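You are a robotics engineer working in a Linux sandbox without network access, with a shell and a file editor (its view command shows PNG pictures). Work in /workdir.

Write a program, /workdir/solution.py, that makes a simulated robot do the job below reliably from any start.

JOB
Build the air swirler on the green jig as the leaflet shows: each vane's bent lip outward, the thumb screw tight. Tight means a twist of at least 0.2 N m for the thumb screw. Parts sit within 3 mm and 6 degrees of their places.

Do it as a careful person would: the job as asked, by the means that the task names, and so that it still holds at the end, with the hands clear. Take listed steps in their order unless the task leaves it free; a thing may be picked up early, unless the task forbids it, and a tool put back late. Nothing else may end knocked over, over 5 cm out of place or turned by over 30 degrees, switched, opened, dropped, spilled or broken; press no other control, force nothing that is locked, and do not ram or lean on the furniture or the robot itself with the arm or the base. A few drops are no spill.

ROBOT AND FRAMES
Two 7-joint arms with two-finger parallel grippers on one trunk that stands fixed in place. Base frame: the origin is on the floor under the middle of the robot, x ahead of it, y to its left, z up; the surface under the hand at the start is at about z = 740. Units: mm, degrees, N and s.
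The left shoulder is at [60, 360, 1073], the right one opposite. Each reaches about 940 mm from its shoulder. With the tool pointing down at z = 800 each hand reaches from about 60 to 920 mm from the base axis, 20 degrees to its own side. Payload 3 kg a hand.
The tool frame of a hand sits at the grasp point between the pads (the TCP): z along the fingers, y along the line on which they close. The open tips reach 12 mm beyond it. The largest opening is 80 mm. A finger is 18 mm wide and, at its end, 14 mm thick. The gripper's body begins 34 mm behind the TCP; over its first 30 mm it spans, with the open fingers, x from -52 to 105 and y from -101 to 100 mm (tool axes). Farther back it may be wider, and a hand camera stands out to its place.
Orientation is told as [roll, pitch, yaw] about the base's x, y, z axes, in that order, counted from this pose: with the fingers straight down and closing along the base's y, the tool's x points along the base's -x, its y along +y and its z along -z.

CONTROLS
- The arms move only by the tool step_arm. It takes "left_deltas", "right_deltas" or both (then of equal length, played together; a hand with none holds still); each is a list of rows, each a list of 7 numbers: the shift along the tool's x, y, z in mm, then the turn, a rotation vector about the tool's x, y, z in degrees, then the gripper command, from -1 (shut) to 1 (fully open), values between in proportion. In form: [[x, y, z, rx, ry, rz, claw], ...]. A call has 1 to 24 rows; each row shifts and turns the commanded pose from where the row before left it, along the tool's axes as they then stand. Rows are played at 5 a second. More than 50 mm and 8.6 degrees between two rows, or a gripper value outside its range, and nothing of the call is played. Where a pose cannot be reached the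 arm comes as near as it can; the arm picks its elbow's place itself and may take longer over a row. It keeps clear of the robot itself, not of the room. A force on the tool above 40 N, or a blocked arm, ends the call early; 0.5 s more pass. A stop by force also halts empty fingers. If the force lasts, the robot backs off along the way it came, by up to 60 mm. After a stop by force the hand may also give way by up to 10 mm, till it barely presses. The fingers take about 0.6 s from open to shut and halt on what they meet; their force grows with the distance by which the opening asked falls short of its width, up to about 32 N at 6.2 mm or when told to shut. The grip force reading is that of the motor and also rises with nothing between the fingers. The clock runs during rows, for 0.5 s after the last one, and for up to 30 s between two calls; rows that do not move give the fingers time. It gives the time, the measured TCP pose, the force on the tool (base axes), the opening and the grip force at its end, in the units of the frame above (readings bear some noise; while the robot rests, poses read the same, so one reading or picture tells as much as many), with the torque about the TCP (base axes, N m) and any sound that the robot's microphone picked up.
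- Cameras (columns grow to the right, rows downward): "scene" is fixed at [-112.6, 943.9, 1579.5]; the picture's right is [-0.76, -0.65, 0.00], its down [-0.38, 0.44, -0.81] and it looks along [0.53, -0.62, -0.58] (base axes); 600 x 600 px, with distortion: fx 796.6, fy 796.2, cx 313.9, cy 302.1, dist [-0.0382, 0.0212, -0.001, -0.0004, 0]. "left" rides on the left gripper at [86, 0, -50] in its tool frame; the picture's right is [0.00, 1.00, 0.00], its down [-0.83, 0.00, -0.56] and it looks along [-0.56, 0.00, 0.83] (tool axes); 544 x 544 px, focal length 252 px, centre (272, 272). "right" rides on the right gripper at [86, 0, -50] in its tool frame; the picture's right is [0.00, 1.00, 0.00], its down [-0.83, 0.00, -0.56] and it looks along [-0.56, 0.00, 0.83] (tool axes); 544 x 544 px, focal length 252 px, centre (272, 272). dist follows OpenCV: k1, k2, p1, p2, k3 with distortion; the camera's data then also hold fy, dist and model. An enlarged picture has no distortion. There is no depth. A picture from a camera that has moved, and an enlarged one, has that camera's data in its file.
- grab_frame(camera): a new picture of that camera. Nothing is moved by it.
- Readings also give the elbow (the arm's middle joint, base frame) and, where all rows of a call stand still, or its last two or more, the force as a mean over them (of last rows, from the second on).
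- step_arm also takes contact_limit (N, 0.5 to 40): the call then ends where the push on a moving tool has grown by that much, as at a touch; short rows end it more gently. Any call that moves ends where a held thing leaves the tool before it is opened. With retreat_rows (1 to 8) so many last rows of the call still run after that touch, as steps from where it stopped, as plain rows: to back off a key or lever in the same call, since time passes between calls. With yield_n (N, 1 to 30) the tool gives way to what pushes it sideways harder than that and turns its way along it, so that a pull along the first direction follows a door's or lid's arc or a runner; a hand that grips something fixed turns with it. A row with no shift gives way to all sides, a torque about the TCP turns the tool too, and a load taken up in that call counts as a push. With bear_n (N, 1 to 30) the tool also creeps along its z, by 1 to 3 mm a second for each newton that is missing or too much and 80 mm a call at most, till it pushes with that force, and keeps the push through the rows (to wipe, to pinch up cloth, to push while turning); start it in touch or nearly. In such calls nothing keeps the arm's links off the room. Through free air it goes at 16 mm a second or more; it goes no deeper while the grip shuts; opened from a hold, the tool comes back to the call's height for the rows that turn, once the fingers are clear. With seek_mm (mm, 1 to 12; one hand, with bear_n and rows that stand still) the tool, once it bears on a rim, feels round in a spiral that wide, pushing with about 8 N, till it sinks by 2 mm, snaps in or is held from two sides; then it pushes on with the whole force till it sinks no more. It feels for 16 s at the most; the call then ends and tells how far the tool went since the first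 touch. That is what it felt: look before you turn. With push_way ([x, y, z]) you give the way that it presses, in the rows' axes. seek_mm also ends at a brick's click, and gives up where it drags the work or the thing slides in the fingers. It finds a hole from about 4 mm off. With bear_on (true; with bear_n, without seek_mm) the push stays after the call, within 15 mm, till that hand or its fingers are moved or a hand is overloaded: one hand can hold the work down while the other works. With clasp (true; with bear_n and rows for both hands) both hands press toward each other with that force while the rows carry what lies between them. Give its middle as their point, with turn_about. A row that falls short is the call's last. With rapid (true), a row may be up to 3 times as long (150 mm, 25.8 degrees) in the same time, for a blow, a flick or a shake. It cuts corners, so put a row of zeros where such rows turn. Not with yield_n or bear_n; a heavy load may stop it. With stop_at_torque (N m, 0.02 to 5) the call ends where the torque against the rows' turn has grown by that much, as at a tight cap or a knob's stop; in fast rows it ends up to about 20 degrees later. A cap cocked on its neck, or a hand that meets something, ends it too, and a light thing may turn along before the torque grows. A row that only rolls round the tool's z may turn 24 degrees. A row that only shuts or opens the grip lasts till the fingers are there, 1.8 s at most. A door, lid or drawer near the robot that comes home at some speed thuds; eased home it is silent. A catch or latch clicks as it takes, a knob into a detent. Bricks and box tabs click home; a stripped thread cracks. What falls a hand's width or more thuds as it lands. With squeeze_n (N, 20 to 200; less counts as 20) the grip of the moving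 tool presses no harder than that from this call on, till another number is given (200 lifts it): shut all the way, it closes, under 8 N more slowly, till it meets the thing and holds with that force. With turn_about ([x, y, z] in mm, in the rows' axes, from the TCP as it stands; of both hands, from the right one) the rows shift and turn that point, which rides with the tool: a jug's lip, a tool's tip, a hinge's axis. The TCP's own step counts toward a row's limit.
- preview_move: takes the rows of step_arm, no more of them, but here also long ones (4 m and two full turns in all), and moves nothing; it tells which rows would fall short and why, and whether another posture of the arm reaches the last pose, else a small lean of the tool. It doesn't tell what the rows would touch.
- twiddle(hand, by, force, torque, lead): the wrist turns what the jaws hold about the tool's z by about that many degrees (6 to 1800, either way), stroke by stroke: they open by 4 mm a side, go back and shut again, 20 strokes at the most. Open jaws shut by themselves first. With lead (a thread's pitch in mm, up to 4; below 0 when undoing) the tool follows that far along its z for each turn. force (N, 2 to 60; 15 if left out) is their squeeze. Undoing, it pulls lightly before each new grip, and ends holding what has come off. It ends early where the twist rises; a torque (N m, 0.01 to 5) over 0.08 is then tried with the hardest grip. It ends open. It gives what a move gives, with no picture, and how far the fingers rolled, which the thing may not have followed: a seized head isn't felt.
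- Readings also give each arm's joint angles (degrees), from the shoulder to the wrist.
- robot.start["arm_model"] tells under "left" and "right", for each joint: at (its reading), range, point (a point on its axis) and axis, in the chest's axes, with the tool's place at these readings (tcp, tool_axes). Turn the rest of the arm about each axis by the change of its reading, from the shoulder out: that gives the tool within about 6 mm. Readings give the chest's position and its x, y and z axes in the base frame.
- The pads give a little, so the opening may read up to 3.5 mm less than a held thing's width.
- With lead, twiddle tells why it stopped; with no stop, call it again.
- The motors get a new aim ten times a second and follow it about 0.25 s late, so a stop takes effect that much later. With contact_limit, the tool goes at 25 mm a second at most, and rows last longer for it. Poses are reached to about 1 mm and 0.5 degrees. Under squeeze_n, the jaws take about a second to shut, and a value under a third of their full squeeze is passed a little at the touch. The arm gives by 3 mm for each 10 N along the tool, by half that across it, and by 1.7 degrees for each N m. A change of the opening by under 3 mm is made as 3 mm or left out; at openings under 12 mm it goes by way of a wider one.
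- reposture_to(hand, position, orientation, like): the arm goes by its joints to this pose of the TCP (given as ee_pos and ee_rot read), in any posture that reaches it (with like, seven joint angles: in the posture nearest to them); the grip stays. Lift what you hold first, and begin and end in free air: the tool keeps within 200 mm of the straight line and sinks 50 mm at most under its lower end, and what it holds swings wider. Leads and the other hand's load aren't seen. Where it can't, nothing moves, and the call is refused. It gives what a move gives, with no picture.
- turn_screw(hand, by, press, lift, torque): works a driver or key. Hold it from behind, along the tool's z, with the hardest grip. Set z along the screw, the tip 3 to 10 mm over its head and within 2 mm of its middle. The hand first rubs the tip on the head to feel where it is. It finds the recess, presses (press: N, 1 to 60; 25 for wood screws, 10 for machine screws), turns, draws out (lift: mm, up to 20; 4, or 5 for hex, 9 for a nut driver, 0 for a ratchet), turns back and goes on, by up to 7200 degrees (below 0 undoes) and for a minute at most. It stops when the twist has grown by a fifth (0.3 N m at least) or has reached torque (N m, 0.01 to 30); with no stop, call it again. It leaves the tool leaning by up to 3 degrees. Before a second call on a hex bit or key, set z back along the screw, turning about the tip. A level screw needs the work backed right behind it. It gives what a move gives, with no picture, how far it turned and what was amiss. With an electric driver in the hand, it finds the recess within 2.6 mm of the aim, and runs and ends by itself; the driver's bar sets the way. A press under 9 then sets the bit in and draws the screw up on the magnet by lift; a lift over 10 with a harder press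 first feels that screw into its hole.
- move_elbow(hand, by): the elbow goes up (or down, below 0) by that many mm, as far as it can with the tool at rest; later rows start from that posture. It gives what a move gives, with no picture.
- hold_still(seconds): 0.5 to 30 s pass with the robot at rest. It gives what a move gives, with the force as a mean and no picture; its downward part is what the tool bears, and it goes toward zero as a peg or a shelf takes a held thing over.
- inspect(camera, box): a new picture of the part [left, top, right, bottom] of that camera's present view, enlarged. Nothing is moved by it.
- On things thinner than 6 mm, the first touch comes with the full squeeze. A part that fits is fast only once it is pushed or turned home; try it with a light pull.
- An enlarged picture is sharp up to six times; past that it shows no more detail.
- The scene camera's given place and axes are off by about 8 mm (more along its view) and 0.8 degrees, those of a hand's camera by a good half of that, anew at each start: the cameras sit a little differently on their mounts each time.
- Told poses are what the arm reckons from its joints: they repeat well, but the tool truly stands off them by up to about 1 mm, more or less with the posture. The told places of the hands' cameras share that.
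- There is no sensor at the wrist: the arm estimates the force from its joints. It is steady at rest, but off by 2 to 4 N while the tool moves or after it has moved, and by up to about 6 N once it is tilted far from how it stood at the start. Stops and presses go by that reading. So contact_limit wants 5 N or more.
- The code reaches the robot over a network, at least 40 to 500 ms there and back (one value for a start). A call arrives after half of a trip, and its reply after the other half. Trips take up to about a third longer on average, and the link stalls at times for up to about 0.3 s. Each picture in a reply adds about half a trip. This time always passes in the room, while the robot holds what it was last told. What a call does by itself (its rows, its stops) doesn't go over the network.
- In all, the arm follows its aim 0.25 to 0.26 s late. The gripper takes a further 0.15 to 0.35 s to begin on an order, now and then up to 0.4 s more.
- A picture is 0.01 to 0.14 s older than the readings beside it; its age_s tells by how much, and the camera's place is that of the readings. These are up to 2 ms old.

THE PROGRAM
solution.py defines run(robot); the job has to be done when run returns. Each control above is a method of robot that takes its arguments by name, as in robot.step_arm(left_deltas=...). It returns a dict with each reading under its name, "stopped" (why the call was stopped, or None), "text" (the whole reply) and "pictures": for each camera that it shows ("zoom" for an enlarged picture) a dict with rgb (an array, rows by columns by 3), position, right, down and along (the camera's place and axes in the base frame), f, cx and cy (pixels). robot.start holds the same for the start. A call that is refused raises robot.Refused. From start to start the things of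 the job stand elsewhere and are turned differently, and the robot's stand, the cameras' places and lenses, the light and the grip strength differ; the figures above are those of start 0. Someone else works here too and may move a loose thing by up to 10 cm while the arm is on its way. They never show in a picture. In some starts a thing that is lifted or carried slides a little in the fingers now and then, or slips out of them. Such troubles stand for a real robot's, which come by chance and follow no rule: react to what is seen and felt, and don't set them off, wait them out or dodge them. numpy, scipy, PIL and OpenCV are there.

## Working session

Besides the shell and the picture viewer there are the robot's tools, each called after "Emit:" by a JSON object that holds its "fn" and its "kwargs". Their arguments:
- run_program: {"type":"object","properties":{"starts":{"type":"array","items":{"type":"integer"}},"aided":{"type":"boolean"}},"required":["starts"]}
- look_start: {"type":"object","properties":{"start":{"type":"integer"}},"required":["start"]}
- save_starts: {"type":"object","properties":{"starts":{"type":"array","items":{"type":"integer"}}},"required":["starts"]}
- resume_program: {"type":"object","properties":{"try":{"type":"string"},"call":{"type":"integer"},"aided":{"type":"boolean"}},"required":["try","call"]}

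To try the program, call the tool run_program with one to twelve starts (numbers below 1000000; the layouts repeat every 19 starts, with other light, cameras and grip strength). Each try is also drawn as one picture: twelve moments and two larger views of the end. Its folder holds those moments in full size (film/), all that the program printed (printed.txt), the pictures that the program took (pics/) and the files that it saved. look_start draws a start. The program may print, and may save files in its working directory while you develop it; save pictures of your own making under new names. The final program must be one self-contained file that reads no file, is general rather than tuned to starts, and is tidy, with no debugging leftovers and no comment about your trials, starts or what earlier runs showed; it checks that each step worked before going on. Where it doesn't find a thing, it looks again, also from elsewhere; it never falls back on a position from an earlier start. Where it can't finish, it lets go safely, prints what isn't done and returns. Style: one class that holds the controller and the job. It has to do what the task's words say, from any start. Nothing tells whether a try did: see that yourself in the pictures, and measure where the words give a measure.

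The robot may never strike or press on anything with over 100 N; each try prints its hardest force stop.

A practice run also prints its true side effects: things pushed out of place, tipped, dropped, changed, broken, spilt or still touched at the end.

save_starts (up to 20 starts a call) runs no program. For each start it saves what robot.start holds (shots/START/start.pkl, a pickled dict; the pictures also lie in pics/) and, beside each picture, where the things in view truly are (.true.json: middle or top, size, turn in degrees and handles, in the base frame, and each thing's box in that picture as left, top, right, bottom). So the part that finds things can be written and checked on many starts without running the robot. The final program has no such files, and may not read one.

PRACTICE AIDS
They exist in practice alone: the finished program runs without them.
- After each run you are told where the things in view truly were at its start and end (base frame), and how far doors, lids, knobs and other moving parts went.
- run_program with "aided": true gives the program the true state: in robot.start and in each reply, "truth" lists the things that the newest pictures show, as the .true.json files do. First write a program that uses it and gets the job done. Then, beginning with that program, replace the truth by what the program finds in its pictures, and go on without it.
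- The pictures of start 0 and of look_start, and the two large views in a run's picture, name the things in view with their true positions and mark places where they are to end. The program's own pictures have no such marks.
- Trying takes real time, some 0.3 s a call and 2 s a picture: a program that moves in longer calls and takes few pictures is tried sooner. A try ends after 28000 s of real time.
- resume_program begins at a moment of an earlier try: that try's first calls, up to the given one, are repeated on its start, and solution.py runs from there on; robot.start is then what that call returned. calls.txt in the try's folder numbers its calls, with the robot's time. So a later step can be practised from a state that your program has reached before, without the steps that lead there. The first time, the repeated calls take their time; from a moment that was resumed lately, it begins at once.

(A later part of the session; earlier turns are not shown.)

View /workdir/pics/a.png

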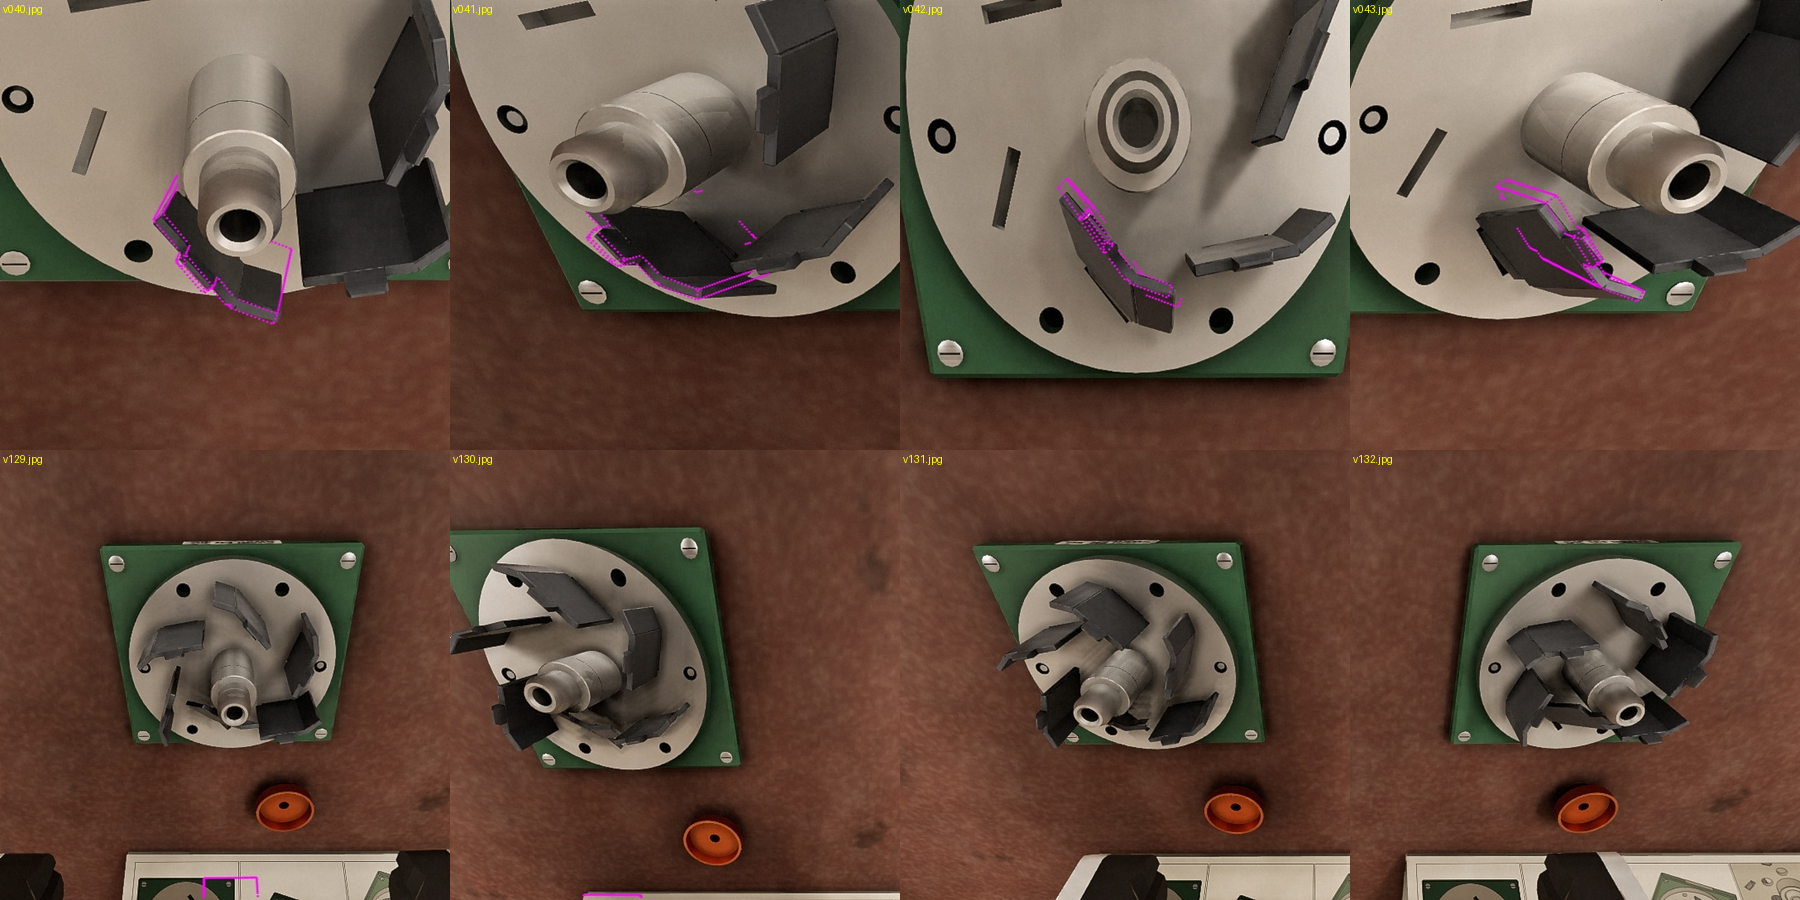

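```bash
cd /workdir; ls; wc -l src/*.py dev/harness.py; cat dev/build.sh; cat dev/harness.py; cat dev/sim.py
```

```text
dev
mont.py
pics
runs
shots
solution.py
src
start0
    81 src/00_head.py
   146 src/05_shapes.py
    85 src/10_models.py
    90 src/12_grips.py
   134 src/15_vision.py
    96 src/17_survey.py
   149 src/18_locate.py
   151 src/20_motion.py
    23 src/25_pictures.py
   219 src/30_world.py
   412 src/40_handling.py
   270 src/50_job.py
   104 dev/harness.py
  1960 total
cd /workdir; cat src/[0-8]*.py dev/harness.py > solution.py; if [ -n "$1" ]; then echo "RESUME = '/workdir/runs/$1.pkl'" >> solution.py; else echo "RESUME = None" >> solution.py; fi; python3 -c "compile(open('solution.py').read(),'s','exec')"


import pickle, time, traceback
np.set_printoptions(suppress=True, linewidth=200)
LOG = open('log.txt', 'w'); N = [0]; CALLS = [0]; JOB = [None]; LIMIT = [1900]; TAG = ['']
def X6(P): return ' '.join('%.1f' % a for a in np.r_[P[:3, 3], rotation_vector(P)])
def log(*a): print('%5.0f c%d' % (JOB[0].reading.get('time_s', 0), CALLS[0]), *a, file=LOG, flush=True)
def brief(a):
    if isinstance(a, np.ndarray) and a.shape == (4, 4): return '<%.0f %.0f %.0f h%.0f l%.0f>' % (*a[:3, 3], heading(a), min(lean(a), 180 - lean(a)))
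    if isinstance(a, np.ndarray): return str(a.round(1)) if a.size < 8 else '[..]'
    if isinstance(a, SimpleNamespace): return 'grip' + brief(a.pose) if hasattr(a, 'dip') else 'view'
    if isinstance(a, (tuple, list)): return '(' + ' '.join(map(brief, a)) + ')' if len(a) < 7 else '[%d]' % len(a)
    return str(a)
def dump(j):
    d = {k: v for k, v in vars(j).items() if k not in ('robot', 'reading', 'models')}
    d['bins'] = {k: m for k, m in j.models.items() if k.startswith('bin')}; d['ever'] = {k: np.packbits(v) for k, v in j.ever.items()}
    d['lens'] = {h: {**j.lens[h], 'rgb': np.zeros((544, 1))} for h in HANDS}; d['N'] = N[0]
    d['start'] = {k: v for k, v in j.robot.start.items() if k not in ('pictures', 'truth')}
    pickle.dump(d, open('s%d.pkl' % CALLS[0], 'wb'))
def restore(robot, path):
    d = pickle.load(open(path, 'rb')); robot.start['pictures'] = d['lens']
    for k, v in d.pop('start').items(): robot.start.setdefault(k, v)
    j = SwirlerJob(robot); j.models.update(d.pop('bins')); N[0] = d.pop('N'); CALLS[0] = int(path.split('/s')[-1][:-4])
    d['ever'] = {k: np.unpackbits(v)[:CELLS[..., 0].size].reshape(CELLS.shape[:2]).astype(bool) for k, v in d['ever'].items()}
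    d.setdefault('checked', {'survey'}); d['grip'] = d['grip'] if isinstance(d.get('grip'), dict) else {}
    vars(j).update(d)
    if j.table is None and j.ever['bare'].any(): j.table = slab(max(patches(j.ever['bare'], 0), key=len), 1)
    return j
def wrap(name):
    f = getattr(SwirlerJob, name)
    def g(self, *a, **k):
        if name == 'next_step':
            if self.reading['time_s'] > LIMIT[0]: raise KeyError('time')
            dump(self); return f(self)
        log('>', name, *map(brief, a)); t = time.process_time()
        try: r = f(self, *a, **k)
        except Exception as e: log('!', name, repr(e)); raise
        t = time.process_time() - t
        if r is not None or t > 8: log('<', name, brief(r), 'cpu %.1f' % t)
        return r
    setattr(SwirlerJob, name, g)
for _n in 'next_step calibrate survey find_comb take seat lower bring plan_laying locate hand_over show lay set_aside move_away make_room fetch_early unseat_vane check_vanes lose tighten drag'.split():
    if hasattr(SwirlerJob, _n): wrap(_n)
_call = SwirlerJob.call; DROP = [0, 1]; RNG = [None]; TRAVEL = [0]
_travel = SwirlerJob.travel
def travel(self, *a, **k):
    TRAVEL[0] += 1
    try: return _travel(self, *a, **k)
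    finally: TRAVEL[0] -= 1
SwirlerJob.travel = travel
_best = best_pose
def best_pose(views, name, model, *a):
    pose, q = _best(views, name, model, *a); log('  best v%d' % views[0].n, name, 'q%.2f' % q, brief(placed(pose, model.middle)), X6(pose))
    for view in views: paint(view, model, pose, view.around, q)
    return pose, q
def paint(view, model, pose, around, q):
    for p in project(view, seen_edges(view, model, pose, around)[:, :3]): cv2.circle(view.drawn, tuple(np.round(p * 16).astype(int).tolist()), 12, (0, 255, 0) if q > .5 else (255, 0, 255), -1, cv2.LINE_AA, 4)
    cv2.imwrite('v%03d.jpg' % view.n, view.drawn[..., ::-1])
def call(self, control, **k):
    h = 'left' if 'left_deltas' in k else 'right'
    if DROP[0] and control == 'step_arm' and len(k) == 1 and self.on(h) and TRAVEL[0] and len(k[h + '_deltas']) > 6 and RNG[0].random() < DROP[0] * (1 if self.on(h)[0] in VANES else DROP[1]) * (0.3 if self.grip[h].dip else 1):
        rows = k[h + '_deltas']; n = RNG[0].integers(0, len(rows) - 2); wide = min(1., (self.grip[h].width + 14) / 40 - 1)
        rows = rows[:n] + [r[:6] + [wide] for r in rows[n:n + 2]] + [[0] * 6 + [wide]]
        _call(self, control, **{h + '_deltas': rows[:24]}); r = _call(self, control, **{h + '_deltas': [[0] * 6 + [-1.]] * 3}); CALLS[0] += 2
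        log('DROPPED', self.on(h)[0], brief(self.tool(h))); return {**r, 'stopped': 'dropped'}
    if self.reading['time_s'] > LIMIT[0] + 150: raise KeyError('time')
    r = _call(self, control, **k); CALLS[0] += 1
    if control == 'reposture_to': log('  joints', r[k['hand'] + '_joint angles'])
    if r.get('stopped') or 'out of reach' in r['text'] or 'bear_n' in k or control not in ('step_arm', 'inspect', 'grab_frame'):
        log('  call', control, str(r.get('stopped'))[:90], '|', ' '.join(l for l in r['text'].split('\n') if not l.startswith(('left_', 'right_', 'chest', 'time_s', 'left joints allow', 'right joints allow', 'stopped')))[:300])
    if 'contact_limit' in k and len(next(v for n, v in k.items() if 'deltas' in n)) > 6:
        h = 'left' if 'left_deltas' in k else 'right'; log('  eased', brief(self.tool(h)[:3, 3]), 'F', self.force(h), 'open', self.opening(h))
    if control == 'step_arm' and self.claw[h] == -1 and not np.any(np.abs(np.array(k[h + '_deltas'])[:, :6]) > 1e-6) and len(k) == 1: log('  shut', h, self.opening(h))
    return r
SwirlerJob.call = call
_offset = SwirlerJob.offset
def offset(self, *a):
    r = _offset(self, *a); log('  offset', r.round(2)); return r
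SwirlerJob.offset = offset
_view = SwirlerJob.as_view
def as_view(self, *a):
    v = _view(self, *a); N[0] += 1; v.n = N[0]; v.drawn = v.rgb.copy()
    d = {k: x for k, x in vars(v).items() if k not in ('cache', 'drawn', 'around', 'on_table')}
    pickle.dump((d, dict(place=self.place, models={k: m for k, m in self.models.items() if k.startswith('bin')}, read={k: x for k, x in self.reading.items() if k != 'pictures'})), open('v%03d.pkl' % v.n, 'wb'))
    cv2.imwrite('v%03d.jpg' % v.n, v.drawn[..., ::-1]); return v
SwirlerJob.as_view = as_view
_fit = SwirlerJob.fit
def fit(self, view, name, start, *a, **k):
    pose, q = _fit(self, view, name, start, *a, **k)
    log('  fit v%d' % view.n, name, 'q%.2f' % q, 'd', X6(inv(start) @ pose), brief(pose))
    paint(view, self.models[name], pose, self.in_the_way(view, name), q)
    return pose, q
SwirlerJob.fit = fit
_mount = find_mount
def find_mount(views):
    m, q = _mount(views); log('  mount q%.2f' % q, X6(inv(MOUNT) @ m)); return m, q
def go(job):
    RNG[0] = np.random.default_rng(int(abs(job.reading['left_ee_pos'][0] * 1000 + job.reading['right_ee_pos'][1] * 77)))
    try:
        job.build(); log('END'); print('END', job.reading['time_s'])
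    except Exception as e:
        log(traceback.format_exc()); print('CRASH', repr(e))
def run(robot):
    JOB[0] = restore(robot, RESUME) if RESUME else SwirlerJob(robot); go(JOB[0])
"""offline import of the whole program, and loading of dumped states"""
import sys, pickle, glob, re, json, time
_src=''.join(open(f).read() for f in sorted(glob.glob('/workdir/src/[0-8]*.py')))
open('/tmp/prog.py','w').write(_src); exec(compile(_src,'/tmp/prog.py','exec'))
np.set_printoptions(suppress=True,linewidth=200)
def X6(P): return np.r_[P[:3,3],rotation_vector(P)].round(1)
def P6(x): return shift(*x[:3])@turn(*x[3:6])
class Fake:
    Refused=RuntimeError
def state(path):
    d=pickle.load(open('/workdir/runs/'+path+'.pkl','rb')); r=Fake(); r.start=d.pop('start'); r.start['pictures']=d['lens']
    j=SwirlerJob(r); j.models.update(d.pop('bins')); d.pop('N')
    d['ever']={k:np.unpackbits(v)[:CELLS[...,0].size].reshape(CELLS.shape[:2]).astype(bool) for k,v in d['ever'].items()}
    d['grip'] = d['grip'] if isinstance(d.get('grip'), dict) else {}
    vars(j).update(d)
    if j.table is None and j.ever['bare'].any(): j.table=slab(max(patches(j.ever['bare'],0),key=len),1)
    return j
def load(path):
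    d,r=pickle.load(open('/workdir/runs/'+path+'.pkl','rb')); v=SimpleNamespace(**d); v.read=r; v.cache={}; return v
def draw(im,v,E,col=(0,255,0),k=1):
    for p in project(v,E[:,:3]): cv2.circle(im,tuple(np.round(((p+.5)*k-.5)*16).astype(int).tolist()),12,col,-1,cv2.LINE_AA,4)
    return im
def tile(ims,cols,out='/workdir/pics/a.png',size=None):
    if size: ims=[cv2.resize(i,(size,int(size*i.shape[0]/i.shape[1])),interpolation=cv2.INTER_AREA if size<i.shape[1] else cv2.INTER_CUBIC) for i in ims]
    h=max(i.shape[0] for i in ims); w=max(i.shape[1] for i in ims)
    o=np.zeros((h*((len(ims)+cols-1)//cols),w*cols,3),'u1')
    for k,i in enumerate(ims): o[h*(k//cols):h*(k//cols)+i.shape[0],w*(k%cols):w*(k%cols)+i.shape[1]]=i if i.ndim==3 else i[...,None]
    cv2.imwrite(out,o[...,::-1])
def case(run,n,name,count=4):
    """the job and the views of a search that began with view n"""
    S=sorted(glob.glob('/workdir/runs/%s/s*.pkl'%run),key=lambda p:int(p.split('/s')[-1][:-4])); j=state(S[-1][14:-4]); V=[]
    for k in range(n,n+count):
        v=load('%s/v%03d'%(run,k)); j.place=dict(v.read['place']); j.reading=v.read['read']; v.around=j.in_the_way(v,name); v.on_table=facing(v,j.table); V.append(v)
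    return j,V
```

```bash
cd /workdir; cat src/00_head.py src/05_shapes.py src/10_models.py src/12_grips.py
```

```text
"""Builds the air swirler on the green jig: back plate, six vanes, shroud plate, flame cone, thumb screw.

Poses are 4 x 4 matrices in the base frame; lengths are in mm and angles in degrees.
"""
import collections
import functools
import itertools
import math
import re
from types import SimpleNamespace

import cv2
import numpy as np
from scipy import ndimage
from scipy.sparse.csgraph import shortest_path
from scipy.spatial import ConvexHull
from scipy.spatial.transform import Rotation

HANDS = ("left", "right")
OTHER = {"left": "right", "right": "left"}
inv = np.linalg.inv
norm = np.linalg.norm


def shift(x=0.0, y=0.0, z=0.0):
    pose = np.eye(4)
    pose[:3, 3] = x, y, z
    return pose


def turn(x=0.0, y=0.0, z=0.0):
    """The pose that turns by a rotation vector."""
    pose = np.eye(4)
    pose[:3, :3] = cv2.Rodrigues(np.radians([float(x), float(y), float(z)]))[0]
    return pose


def frame(x_axis, y_axis, z_axis, origin):
    pose = np.eye(4)
    pose[:3] = np.column_stack([x_axis, y_axis, z_axis, origin])
    return pose


def placed(pose, points):
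    return np.asarray(points, float) @ pose[:3, :3].T + pose[:3, 3]


def unit(vectors):
    vectors = np.asarray(vectors, float)
    return vectors / np.maximum(norm(vectors, axis=-1, keepdims=True), 1e-9)


def rotation_vector(pose):
    return Rotation.from_matrix(pose[:3, :3]).as_rotvec(degrees=True)


def heading(pose):
    return math.degrees(math.atan2(pose[1, 0], pose[0, 0]))


def angle_between(first, second):
    return math.degrees(math.acos(np.clip(np.dot(first, second), -1, 1)))


def lean(tool):
    return angle_between(tool[:3, 2], [0, 0, -1])


def tilt_and_yaw(pose):
    """A tool's orientation as a yaw of the pose that points down, and the level rotation vector that follows it."""
    axis = np.cross([0, 0, -1], pose[:3, 2])
    tilt = unit(axis) * math.degrees(math.atan2(norm(axis), -pose[2, 2]))
    return tilt, heading(turn(*-tilt) @ pose @ inv(DOWN))


def wrapped(angle, period=360.0):
    return (angle + period / 2) % period - period / 2


DOWN = turn(y=180)
MOUNT = frame([0, 1, 0], [-0.8265, 0, -0.5629], [-0.5629, 0, 0.8265], [86, 0, -50.2])


# ------------------------------------------------------------------------------------------------ shapes
# An edge sample is a row of: point, direction along the edge, direction toward its brighter side (zero: either).

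def line(start, end, count, brighter=(0, 0, 0)):
    start, end = np.array(start, float), np.array(end, float)
    points = start + (end - start) * ((np.arange(count) + 0.5) / count)[:, None]
    return np.hstack([points, np.tile([*unit(end - start), *brighter], (count, 1))])


def ring(radius, z, count):
    angles = (np.arange(count) + 0.5) * 2 * np.pi / count
    return np.column_stack([radius * np.cos(angles), radius * np.sin(angles), np.full(count, float(z))])


def circle(radius, z, count, inside):
    """Edge samples round a disc that is brighter (inside 1) or darker (-1) than its surroundings."""
    out = ring(1.0, 0.0, count)
    return np.hstack([ring(radius, z, count), np.cross([0, 0, 1], out), -inside * out])


def oblong(length, width, z, counts, inside):
    x, y = length / 2, width / 2
    return np.vstack([line([0.4 - x, side * y, z], [x - 0.4, side * y, z], counts[0], [0, -side * inside, 0])
                      for side in (-1, 1)]
                     + [line([side * x, 0.6 - y, z], [side * x, y - 0.6, z], counts[1], [-side * inside, 0, 0])
                        for side in (-1, 1)])


def carried(pose, edges):
    return np.hstack([placed(pose, edges[:, :3]), edges[:, 3:6] @ pose[:3, :3].T, edges[:, 6:] @ pose[:3, :3].T])


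def sixfold(*edges):
    return np.vstack([carried(turn(z=60 * k), np.vstack(edges)) for k in range(6)])


def corners(xs, ys, zs):
    return np.stack(np.meshgrid(xs, ys, zs, indexing="ij"), -1).reshape(-1, 3).astype(float)


def solid(*points):
    """The convex hull of points: its planes, and its edges with the two faces that meet there."""
    hull = ConvexHull(np.vstack(points))
    ends, faces = [], []
    for i, j in np.ndindex(hull.neighbors.shape):
        k = hull.neighbors[i, j]
        if i < k and hull.equations[i, :3] @ hull.equations[k, :3] < 0.9999:
            ends.append(hull.points[np.delete(hull.simplices[i], j)])
            faces.append(hull.equations[[i, k]])
    return SimpleNamespace(planes=np.unique(hull.equations.round(4), axis=0), ends=np.array(ends),
                           faces=np.array(faces), points=hull.points[hull.vertices],
                           triangles=hull.points[hull.simplices], normals=hull.equations[:, :3])


def lathed(*profile, at=np.eye(4), sides=36):
    return solid(*[placed(at, ring(radius, z, sides)) for radius, z in profile])


def distance(part, points):
    """About how far points lie outside a solid."""
    return (points @ part.planes[:, :3].T + part.planes[:, 3]).max(1)


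def along_edges(ends, spacing):
    """Points spaced along straight edges, and the edges' directions there."""
    ways = ends[:, 1] - ends[:, 0]
    counts = np.maximum(1, np.round(norm(ways, axis=1) / spacing)).astype(int)
    index = np.repeat(np.arange(len(counts)), counts)
    shares = (np.arange(len(index)) - np.repeat(np.cumsum(counts) - counts, counts) + 0.5) / counts[index]
    return ends[index, 0] + ways[index] * shares[:, None], unit(ways[index])


def skin(solids, spacing):
    """Points spread over the surfaces of solids."""
    found = []
    for part in solids:
        grid = corners(*[np.linspace(low, high, math.ceil((high - low) / spacing) + 1)
                         for low, high in zip(part.points.min(0), part.points.max(0))])
        depth = distance(part, grid)
        found += [part.points, grid[(depth < 0.02) & (depth > -0.6 * spacing)]]
        if len(part.ends) < 40:
            found.append(along_edges(part.ends, spacing)[0])
    return np.vstack(found)


def facets(solids, count):
    """Points spread evenly over the free surface of solids, and the normals there, as long as the area each stands for."""
    triangles = np.vstack([part.triangles for part in solids])
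    normals = np.vstack([part.normals for part in solids])
    areas = np.cumsum(norm(np.cross(triangles[:, 1] - triangles[:, 0], triangles[:, 2] - triangles[:, 0]), axis=1)) / 2
    shares = (np.arange(count) + 0.5) / count * areas[-1]
    index = np.searchsorted(areas, shares)
    before = np.r_[0, areas][index]
    far, side = np.sqrt((shares - before) / (areas[index] - before)), np.arange(count) * 0.618034 % 1
    points = np.einsum("nk,nkd->nd", np.column_stack([1 - far, far * side, far * (1 - side)]), triangles[index])
    free = np.all([distance(part, points + 0.2 * normals[index]) > 0 for part in solids], axis=0)
    return points[free], normals[index][free] * areas[-1] / count


def creases(solids, spacing):
    """Edge samples along the edges of solids, except where they join."""
    found = []
    for part in solids:
        points, along = along_edges(part.ends, spacing)
        free = np.all([distance(other, points) > 0.25 for other in solids if other is not part], axis=0)
        found.append(np.hstack([points, along, 0 * along])[free])
    return np.vstack(found)


def shape(solids, *marks, tint="light", outline=None, axis=None, grain=6.0):
    """A thing's solids and the edges that show on it.

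    Its outline counts too if that is told as brighter (1) or either (0); a round thing has an axis.
    """
    points = skin(solids, grain)
    middle = (points.min(0) + points.max(0)) / 2
    return SimpleNamespace(solids=solids, marks=np.vstack([np.zeros((0, 9)), *marks]), tint=tint, outline=outline,
                           axis=axis, points=points, middle=middle, radius=norm(points - middle, axis=1).max())


def crosses(solids, starts, ends, slack=0.0):
    """Which of the straight lines pass through one of the solids, grown by slack."""
    hit = np.zeros(len(starts), bool)
    for part in solids:
        depth = starts @ part.planes[:, :3].T + part.planes[:, 3] - slack
        rate = (ends - starts) @ part.planes[:, :3].T
        share = -depth / np.where(np.abs(rate) < 1e-9, 1e-9, rate)
        enter = np.where(rate < -1e-9, share, 0).max(1)
        leave = np.where(rate >= -1e-9, share, 1).min(1)
        hit |= np.maximum(enter, 0) < np.minimum(leave, 1)
    return hit


def outline_edges(model, eye):
    """Edge samples along the outline of a shape as it is seen from a point."""
    found = []
    for part in model.solids:
        front = part.faces[..., :3] @ eye + part.faces[..., 3] > 0
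        points, along = along_edges(part.ends[front[:, 0] != front[:, 1]], 1.5)
        out = unit(np.cross(along, points - eye))
        out *= np.sign(np.sum(out * (points - part.points.mean(0)), axis=1))[:, None]
        free = ~crosses(model.solids, eye + 3 * (points + 0.5 * out - eye), eye)
        found.append(np.hstack([points, along, -model.outline * out])[free])
    return np.vstack(found)


# ------------------------------------------------------------------------------------------------ the things
# Each has its origin under its middle, but a vane at the root of its lower tab, with x toward the lip,
# and the screw in the middle of its head, with x toward the tip.

TABLE = 740.0
PLATE_SLOTS = [turn(z=18 + 60 * k) @ shift(41.28, 0, 10) @ turn(z=52) for k in range(6)]
COMB_SLOTS = [shift(36.1 * (k - 2.5), 0, 11) @ turn(z=90) for k in range(6)]
VANE_SOLIDS = [
    solid(corners([-14.85, 12.3], [-1.5, 1.5], [0, 35.6])),
    solid(placed(shift(12.26) @ turn(z=32.1), corners([0, 11.1], [-1.5, 1.5], [0, 35.6]))),
    solid(corners([-5.05, 5.05], [-1.5, 1.5], [35.6, 40.7]), corners([-3.9, 3.9], [-0.45, 0.45], [43.0])),
    solid(corners([-10, 10], [-1.5, 1.5], [-6.1, 0]), corners([-9.2, 9.2], [-0.7, 0.7], [-7.4]))]
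TO_TIP = turn(y=90)
MODELS = {
    "jig": shape(
        [solid(corners([-70.4, 70.4], [-75.5, 75.5], [0, 9.3]), corners([-67.9, 67.9], [-73, 73], [11.9])),
         *[lathed((3.5, 12), (3.5, 19), (2.15, 21.4), at=shift(y=y), sides=12) for y in (-56.3, 56.3)]],
        *[carried(shift(x, y), circle(4.49, 12.25, 16, 1)) for x in (-61.3, 61.3) for y in (-66.33, 66.33)],
        *[carried(shift(y=y), circle(2.15, 21.43, 8, 1)) for y in (-56.3, 56.3)],
        oblong(140.76, 150.94, 9.3, (10, 10), 0), grain=15),
    "back plate": shape(
        [lathed((65.5, 0), (65.5, 10)), lathed((13.1, 10), (13.1, 46.5)), lathed((9, 46), (9, 62), (7.2, 65.5))],
        circle(65.5, 10, 90, 1), circle(4.31, 63.8, 12, -1),
        sixfold(carried(shift(56.39), circle(3.95, 10, 14, -1)),
                carried(PLATE_SLOTS[0], oblong(21.0, 3.68, 0, (5, 1), -1))), grain=8),
    "shroud plate": shape(
        [lathed((65.45, 0), (65.45, 2.3)), lathed((15, 2.3), (15, 14))],
        circle(65.45, 2.3, 90, 1), circle(9.55, 12.17, 20, -1),
        sixfold(carried(turn(z=2.04) @ shift(24.15), circle(5.39, 2.3, 12, -1)),
                carried(PLATE_SLOTS[0], oblong(12.86, 5.03, -7.7, (4, 2), -1))), grain=8),
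    "comb": shape([solid(corners([-108.4, 108.4], [-26.25, 26.25], [0, 11]))],
                  oblong(216.8, 52.5, 11, (45, 16), 1), grain=12),
    "vane": shape(VANE_SOLIDS, creases(VANE_SOLIDS, 1.0), grain=4),
    "flame cone": shape([lathed((14.6, 5), (24.13, 11.9), (24.13, 21.15)), lathed((14.6, 0), (14.6, 5.1))],
                        circle(24.13, 21.15, 60, 0), circle(22, 21.15, 50, 0), outline=0, axis=2),
    "thumb screw": shape(
        [lathed((13.2, -6.5), (14, -5.7), (14, 5.2), (13.2, 6), at=TO_TIP), lathed((7.8, 5.9), (7.8, 15.4), at=TO_TIP),
         lathed((3.8, 15), (3.8, 35.5), (2.3, 37.6), at=TO_TIP)],
        carried(TO_TIP, circle(14, -5.7, 50, 1)), tint="warm", outline=1, axis=0),
    "swirler": shape([lathed((68, 12), (68, 64)), lathed((26, 64), (26, 96))], grain=12),
    "block": shape([solid(corners([-22, 22], [-22, 22], [0, 29]))], oblong(44, 44, 29, (14, 14), 1), grain=12),
    "leaflet": shape(
        [solid(corners([0, 193], [-210, 210], [0]), corners([0], [-210, 210], [4]),
               corners([193], [-210, 210], [268]))],
        line([0, -205, 4], [0, 205, 4], 60, [1, 0, 1]),
        *[line([0, y, 4], [58, y, 83], 14, [0, -y, 0]) for y in (-210, 210)], grain=60)}


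@functools.lru_cache(maxsize=64)
def gripper(opening):
    """The hand in the tool frame, at an opening."""
    half = opening / 2
    fingers = []
    for side in (-1, 1):
        def band(x, inner, outer, z):
            return corners([-x, x], [side * (half + inner), side * (half + outer)], [z])
        fingers += [solid(band(9.2, 0, 14.5, -6), band(9.2, 0, 14.5, 9.5), band(7, 0, 14.5, 12)),
                    solid(band(9.2, 8, 15, -6), band(12, 17, 27, -24), band(12, 17, 28, -36))]
    body = [solid(corners([-30, 30], [-102, 102], [-100, -33])), solid(corners([-54, 90], [-24, 24], [-100, -70])),
            solid(corners([-54, -25], [-24, 24], [-70, -43])),
            solid(placed(MOUNT, corners([-25, 25], [-23, 23], [-27, 1]))), lathed((52, -280), (52, -100), sides=12)]
    model = shape(fingers + body, grain=40)
    model.points = np.vstack([skin(fingers, 3.0), skin(body[:4], 9.0), skin(body[4:], 25.0)])
    model.in_view = shape(fingers + body[:1], grain=40)
    return model


def finger_marks(opening):
    """The edges that show on the fingers, in the frame in which the hand's camera is told to sit."""
    marks = []
    for side in (-1, 1):
        def edge(start, end, count, brighter):
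            start, end = [(x, side * (opening / 2 + y), z) for x, y, z in (start, end)]
            return line(start, end, count, np.multiply(brighter, [1, side, 1]))
        marks += [edge((9.23, 9.43, -4), (9.23, 9.43, 7.5), 12, (0, 1, 0)),
                  edge((7.15, 2, 10.65), (7.15, 8, 10.65), 5, (0, 0, 1)),
                  edge((7.15, 10.6, 10.65), (7.15, 13.2, 10.65), 3, (0, 0, -1)),
                  edge((9.13, 14.45, -4), (9.13, 14.37, 7.5), 10, (0, -1, 0)),
                  edge((-7, 8.03, -6.64), (7, 8.03, -6.64), 10, (0, 1, 0)),
                  edge((-8.7, 1.5, -6.04), (-8.7, 7, -6.04), 6, (-1, 0, 0)),
                  edge((9.83, 16.84, -9), (9.83, 22.79, -18), 8, (0, -1, 0)),
                  edge((-9.01, 8.95, -8), (-9.01, 13.2, -16), 8, (0, 1, 0))]
    return SimpleNamespace(solids=[], marks=carried(inv(MOUNT), np.vstack(marks)), tint="light", outline=None, axis=None)


def grips(point, spins, tilts, width, opening, floor=-math.inf, within=np.eye(4), dip=0.0, cost=0.0):
    """Ways to hold a thing: the tool's poses in its frame, with the pads' middle at a point or raised off a floor.

    The point and the floor are told within a frame on the thing. With a dip the fingers feel their way further down.
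    """
    found = []
    for spin, tilt in itertools.product(spins, tilts):
        pose = shift(*point) @ turn(z=spin) @ DOWN @ turn(y=tilt) @ shift(z=-3.25)
        lowest = placed(pose, [[-7, 0, 12], [7, 0, 12], [-9.2, 0, 9.5], [9.2, 0, 9.5]])[:, 2].min()
        found.append(SimpleNamespace(pose=within @ shift(z=max(0.0, floor - lowest)) @ pose, width=width,
                                     opening=opening, dip=dip, cost=cost))
    return found


def edge_grips(lying, places):
    """Ways to pinch a vane that lies in this pose by its edges, at places along the x axis."""
    points, found = placed(lying, MODELS["vane"].points), []
    for x in places:
        across, floor = points[np.abs(points[:, 0] - x) < 8, 1], points[:, 2].min()
        found += grips((x, (across.min() + across.max()) / 2, floor), (0, 180), (0, 12, -12, 24, -24, 36, -36),
                       np.ptp(across), round(np.ptp(across) + 7), floor + 2.4, inv(lying), dip=7)
    return found


VANES = [f"vane {k + 1}" for k in range(6)]
ALL_ROUND = range(0, 360, 15)
LEANS = (0, 15, -15, 22, -22, 30, -30, 37, 45)
LIP_UP, LIP_DOWN = shift(z=1.5) @ turn(x=90), shift(z=3.8) @ turn(x=-90) @ turn(z=-9)
UPSIDE_DOWN = shift(z=21.15) @ turn(x=180)

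# The grips by which the parts go into their seats, and those by which the screw is turned.
GRIPS = {
    "back plate": grips((0, 0, 35.8), ALL_ROUND, (0, 10, -10, 20, -20, 30), 26.2, 46),
    "shroud plate": grips((0, 0, 12), ALL_ROUND, (0, 10, -10, 20), 30, 48, floor=3.9),
    "flame cone": grips((0, 0, 16.5), ALL_ROUND, LEANS, 48.3, 64),
    "thumb screw": grips((0, 0, 0), (180,), (45, 55), 28, 42),
    **dict.fromkeys(VANES, [
        grip for spin, way in ((0, 1), (180, -1))
        for tilt, x, z in [(-16, 2, 35), (-8, 0.3, 32)] + [(tilt, -1.5, 29.5) for tilt in (-32, -24, 0, 8, 16, 24, 32, 40)]
        for grip in grips((x, 0, z), [spin], [way * tilt], 3, 15)])}
TURNING_GRIPS = grips((0, 0, 4.5), ALL_ROUND, (0,), 28, 42)

# The grips for parts that lie awkwardly, and the poses in which parts rest on the table.
LOOSE_GRIPS = {
    "back plate": GRIPS["back plate"],
    "shroud plate": GRIPS["shroud plate"],
    "flame cone": (GRIPS["flame cone"] + grips((0, 0, 18), np.arange(0, 360, 5), (34, 38, 42), 48.3, 60)
                   + grips((0, 0, 5), ALL_ROUND, LEANS + (-45,), 48.3, 60, 2.4, inv(UPSIDE_DOWN))),
    "thumb screw": [grip for roll in range(0, 360, 30) for grip in (
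        grips((0, 0, 0), (0, 180), LEANS, 28, 40, within=turn(x=roll))
        + grips((15.5, 0, 0), (90, 270), (0, 15, -15), 44, 58, within=turn(x=roll))
        + grips((7.5, 0, 0), (0,), (45,), 28, 40, within=turn(x=roll))
        + grips((7.5, 0, 0), (180,), (-45,), 28, 40, within=turn(x=roll)))]
    + grips((0, 0, 1), (12, -12, 24, -24, 168, -168, 156, -156), LEANS, 30.4, 44, cost=25)
    + grips((15.5, 0, 0), (90, 270), LEANS[3:], 44, 58),
    **dict.fromkeys(VANES, [grip for lying in (LIP_UP, LIP_DOWN) for grip in (
        edge_grips(turn(z=90 * np.sign(lying[2, 1])) @ lying, (6, 12, 18, 28)) + edge_grips(lying, (0, 20.5)))])}
RESTS = {
    "back plate": [np.eye(4)], "shroud plate": [np.eye(4)], "flame cone": [np.eye(4), UPSIDE_DOWN],
    "thumb screw": [shift(z=13.7) @ turn(x=roll) for roll in range(0, 360, 30)],
    **dict.fromkeys(VANES, [LIP_UP, LIP_DOWN])}

# Where a part goes: what it sits on and its possible poses there; and from how high that guides it.
SEATS = {
    "back plate": [("jig", shift(z=12) @ turn(z=30 + 60 * k)) for k in range(6)],
    "shroud plate": [("back plate", shift(z=47.3) @ turn(z=60 * k)) for k in range(6)],
    "flame cone": [("shroud plate", shift(z=13.7) @ turn(z=spin)) for spin in ALL_ROUND],
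    "thumb screw": [("flame cone", shift(z=36.2) @ turn(z=spin) @ TO_TIP) for spin in ALL_ROUND],
    **dict.fromkeys(VANES, [("comb", slot @ turn(z=spin)) for slot in COMB_SLOTS for spin in (0, 180)]
                    + [("back plate", slot) for slot in PLATE_SLOTS])}
ENTRY = {"back plate": 9.5, "shroud plate": 18.2, "flame cone": 4.5, "thumb screw": 14.5, **dict.fromkeys(VANES, 7.4)}
SWAYS = [shift(z=-5) @ turn(x=angle) @ shift(z=5) for angle in (0, 4, -4)]
THREAD_LEAD, THREAD_TRAVEL = 1.25, 7.7
TWIST, TIGHT = 0.35, 0.25

STANDOFF = shift(z=-75)
HIGH = 1050.0
PARKED = {"left": shift(700, 380, HIGH) @ DOWN, "right": shift(700, -380, HIGH) @ DOWN}
OUT_OF_SIGHT = shift(z=-500)
LOOKOUTS = [(hand, shift(x, y, HIGH) @ DOWN) for hand, x, y in (
    ("left", 520, 380), ("left", 720, 380), ("left", 720, 110), ("left", 520, 110),
    ("right", 520, -330), ("right", 720, -330), ("right", 720, -90), ("right", 520, -90))]
MORE_LOOKOUTS = [(hand, shift(x, side * y, HIGH) @ turn(z=side * yaw) @ DOWN)
                 for x, y, yaw in ((400, 240, 0), (780, 230, 0), (620, 0, 60), (620, 420, -70), (620, 520, 0))
                 for hand, side in (("left", 1), ("right", -1))]
VIEWPOINTS = [shift(x, y, 205) @ turn(y=-pitch) @ DOWN for x, y, pitch in (
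    (-70, 0, 0), (0, 140, 0), (70, 0, 0), (0, -140, 0), (-70, 130, 0), (-70, -130, 0), (20, 0, 20), (0, 140, 20),
    (0, -140, 20), (-140, 0, 20), (-110, 150, 20), (-110, -150, 20))]
```

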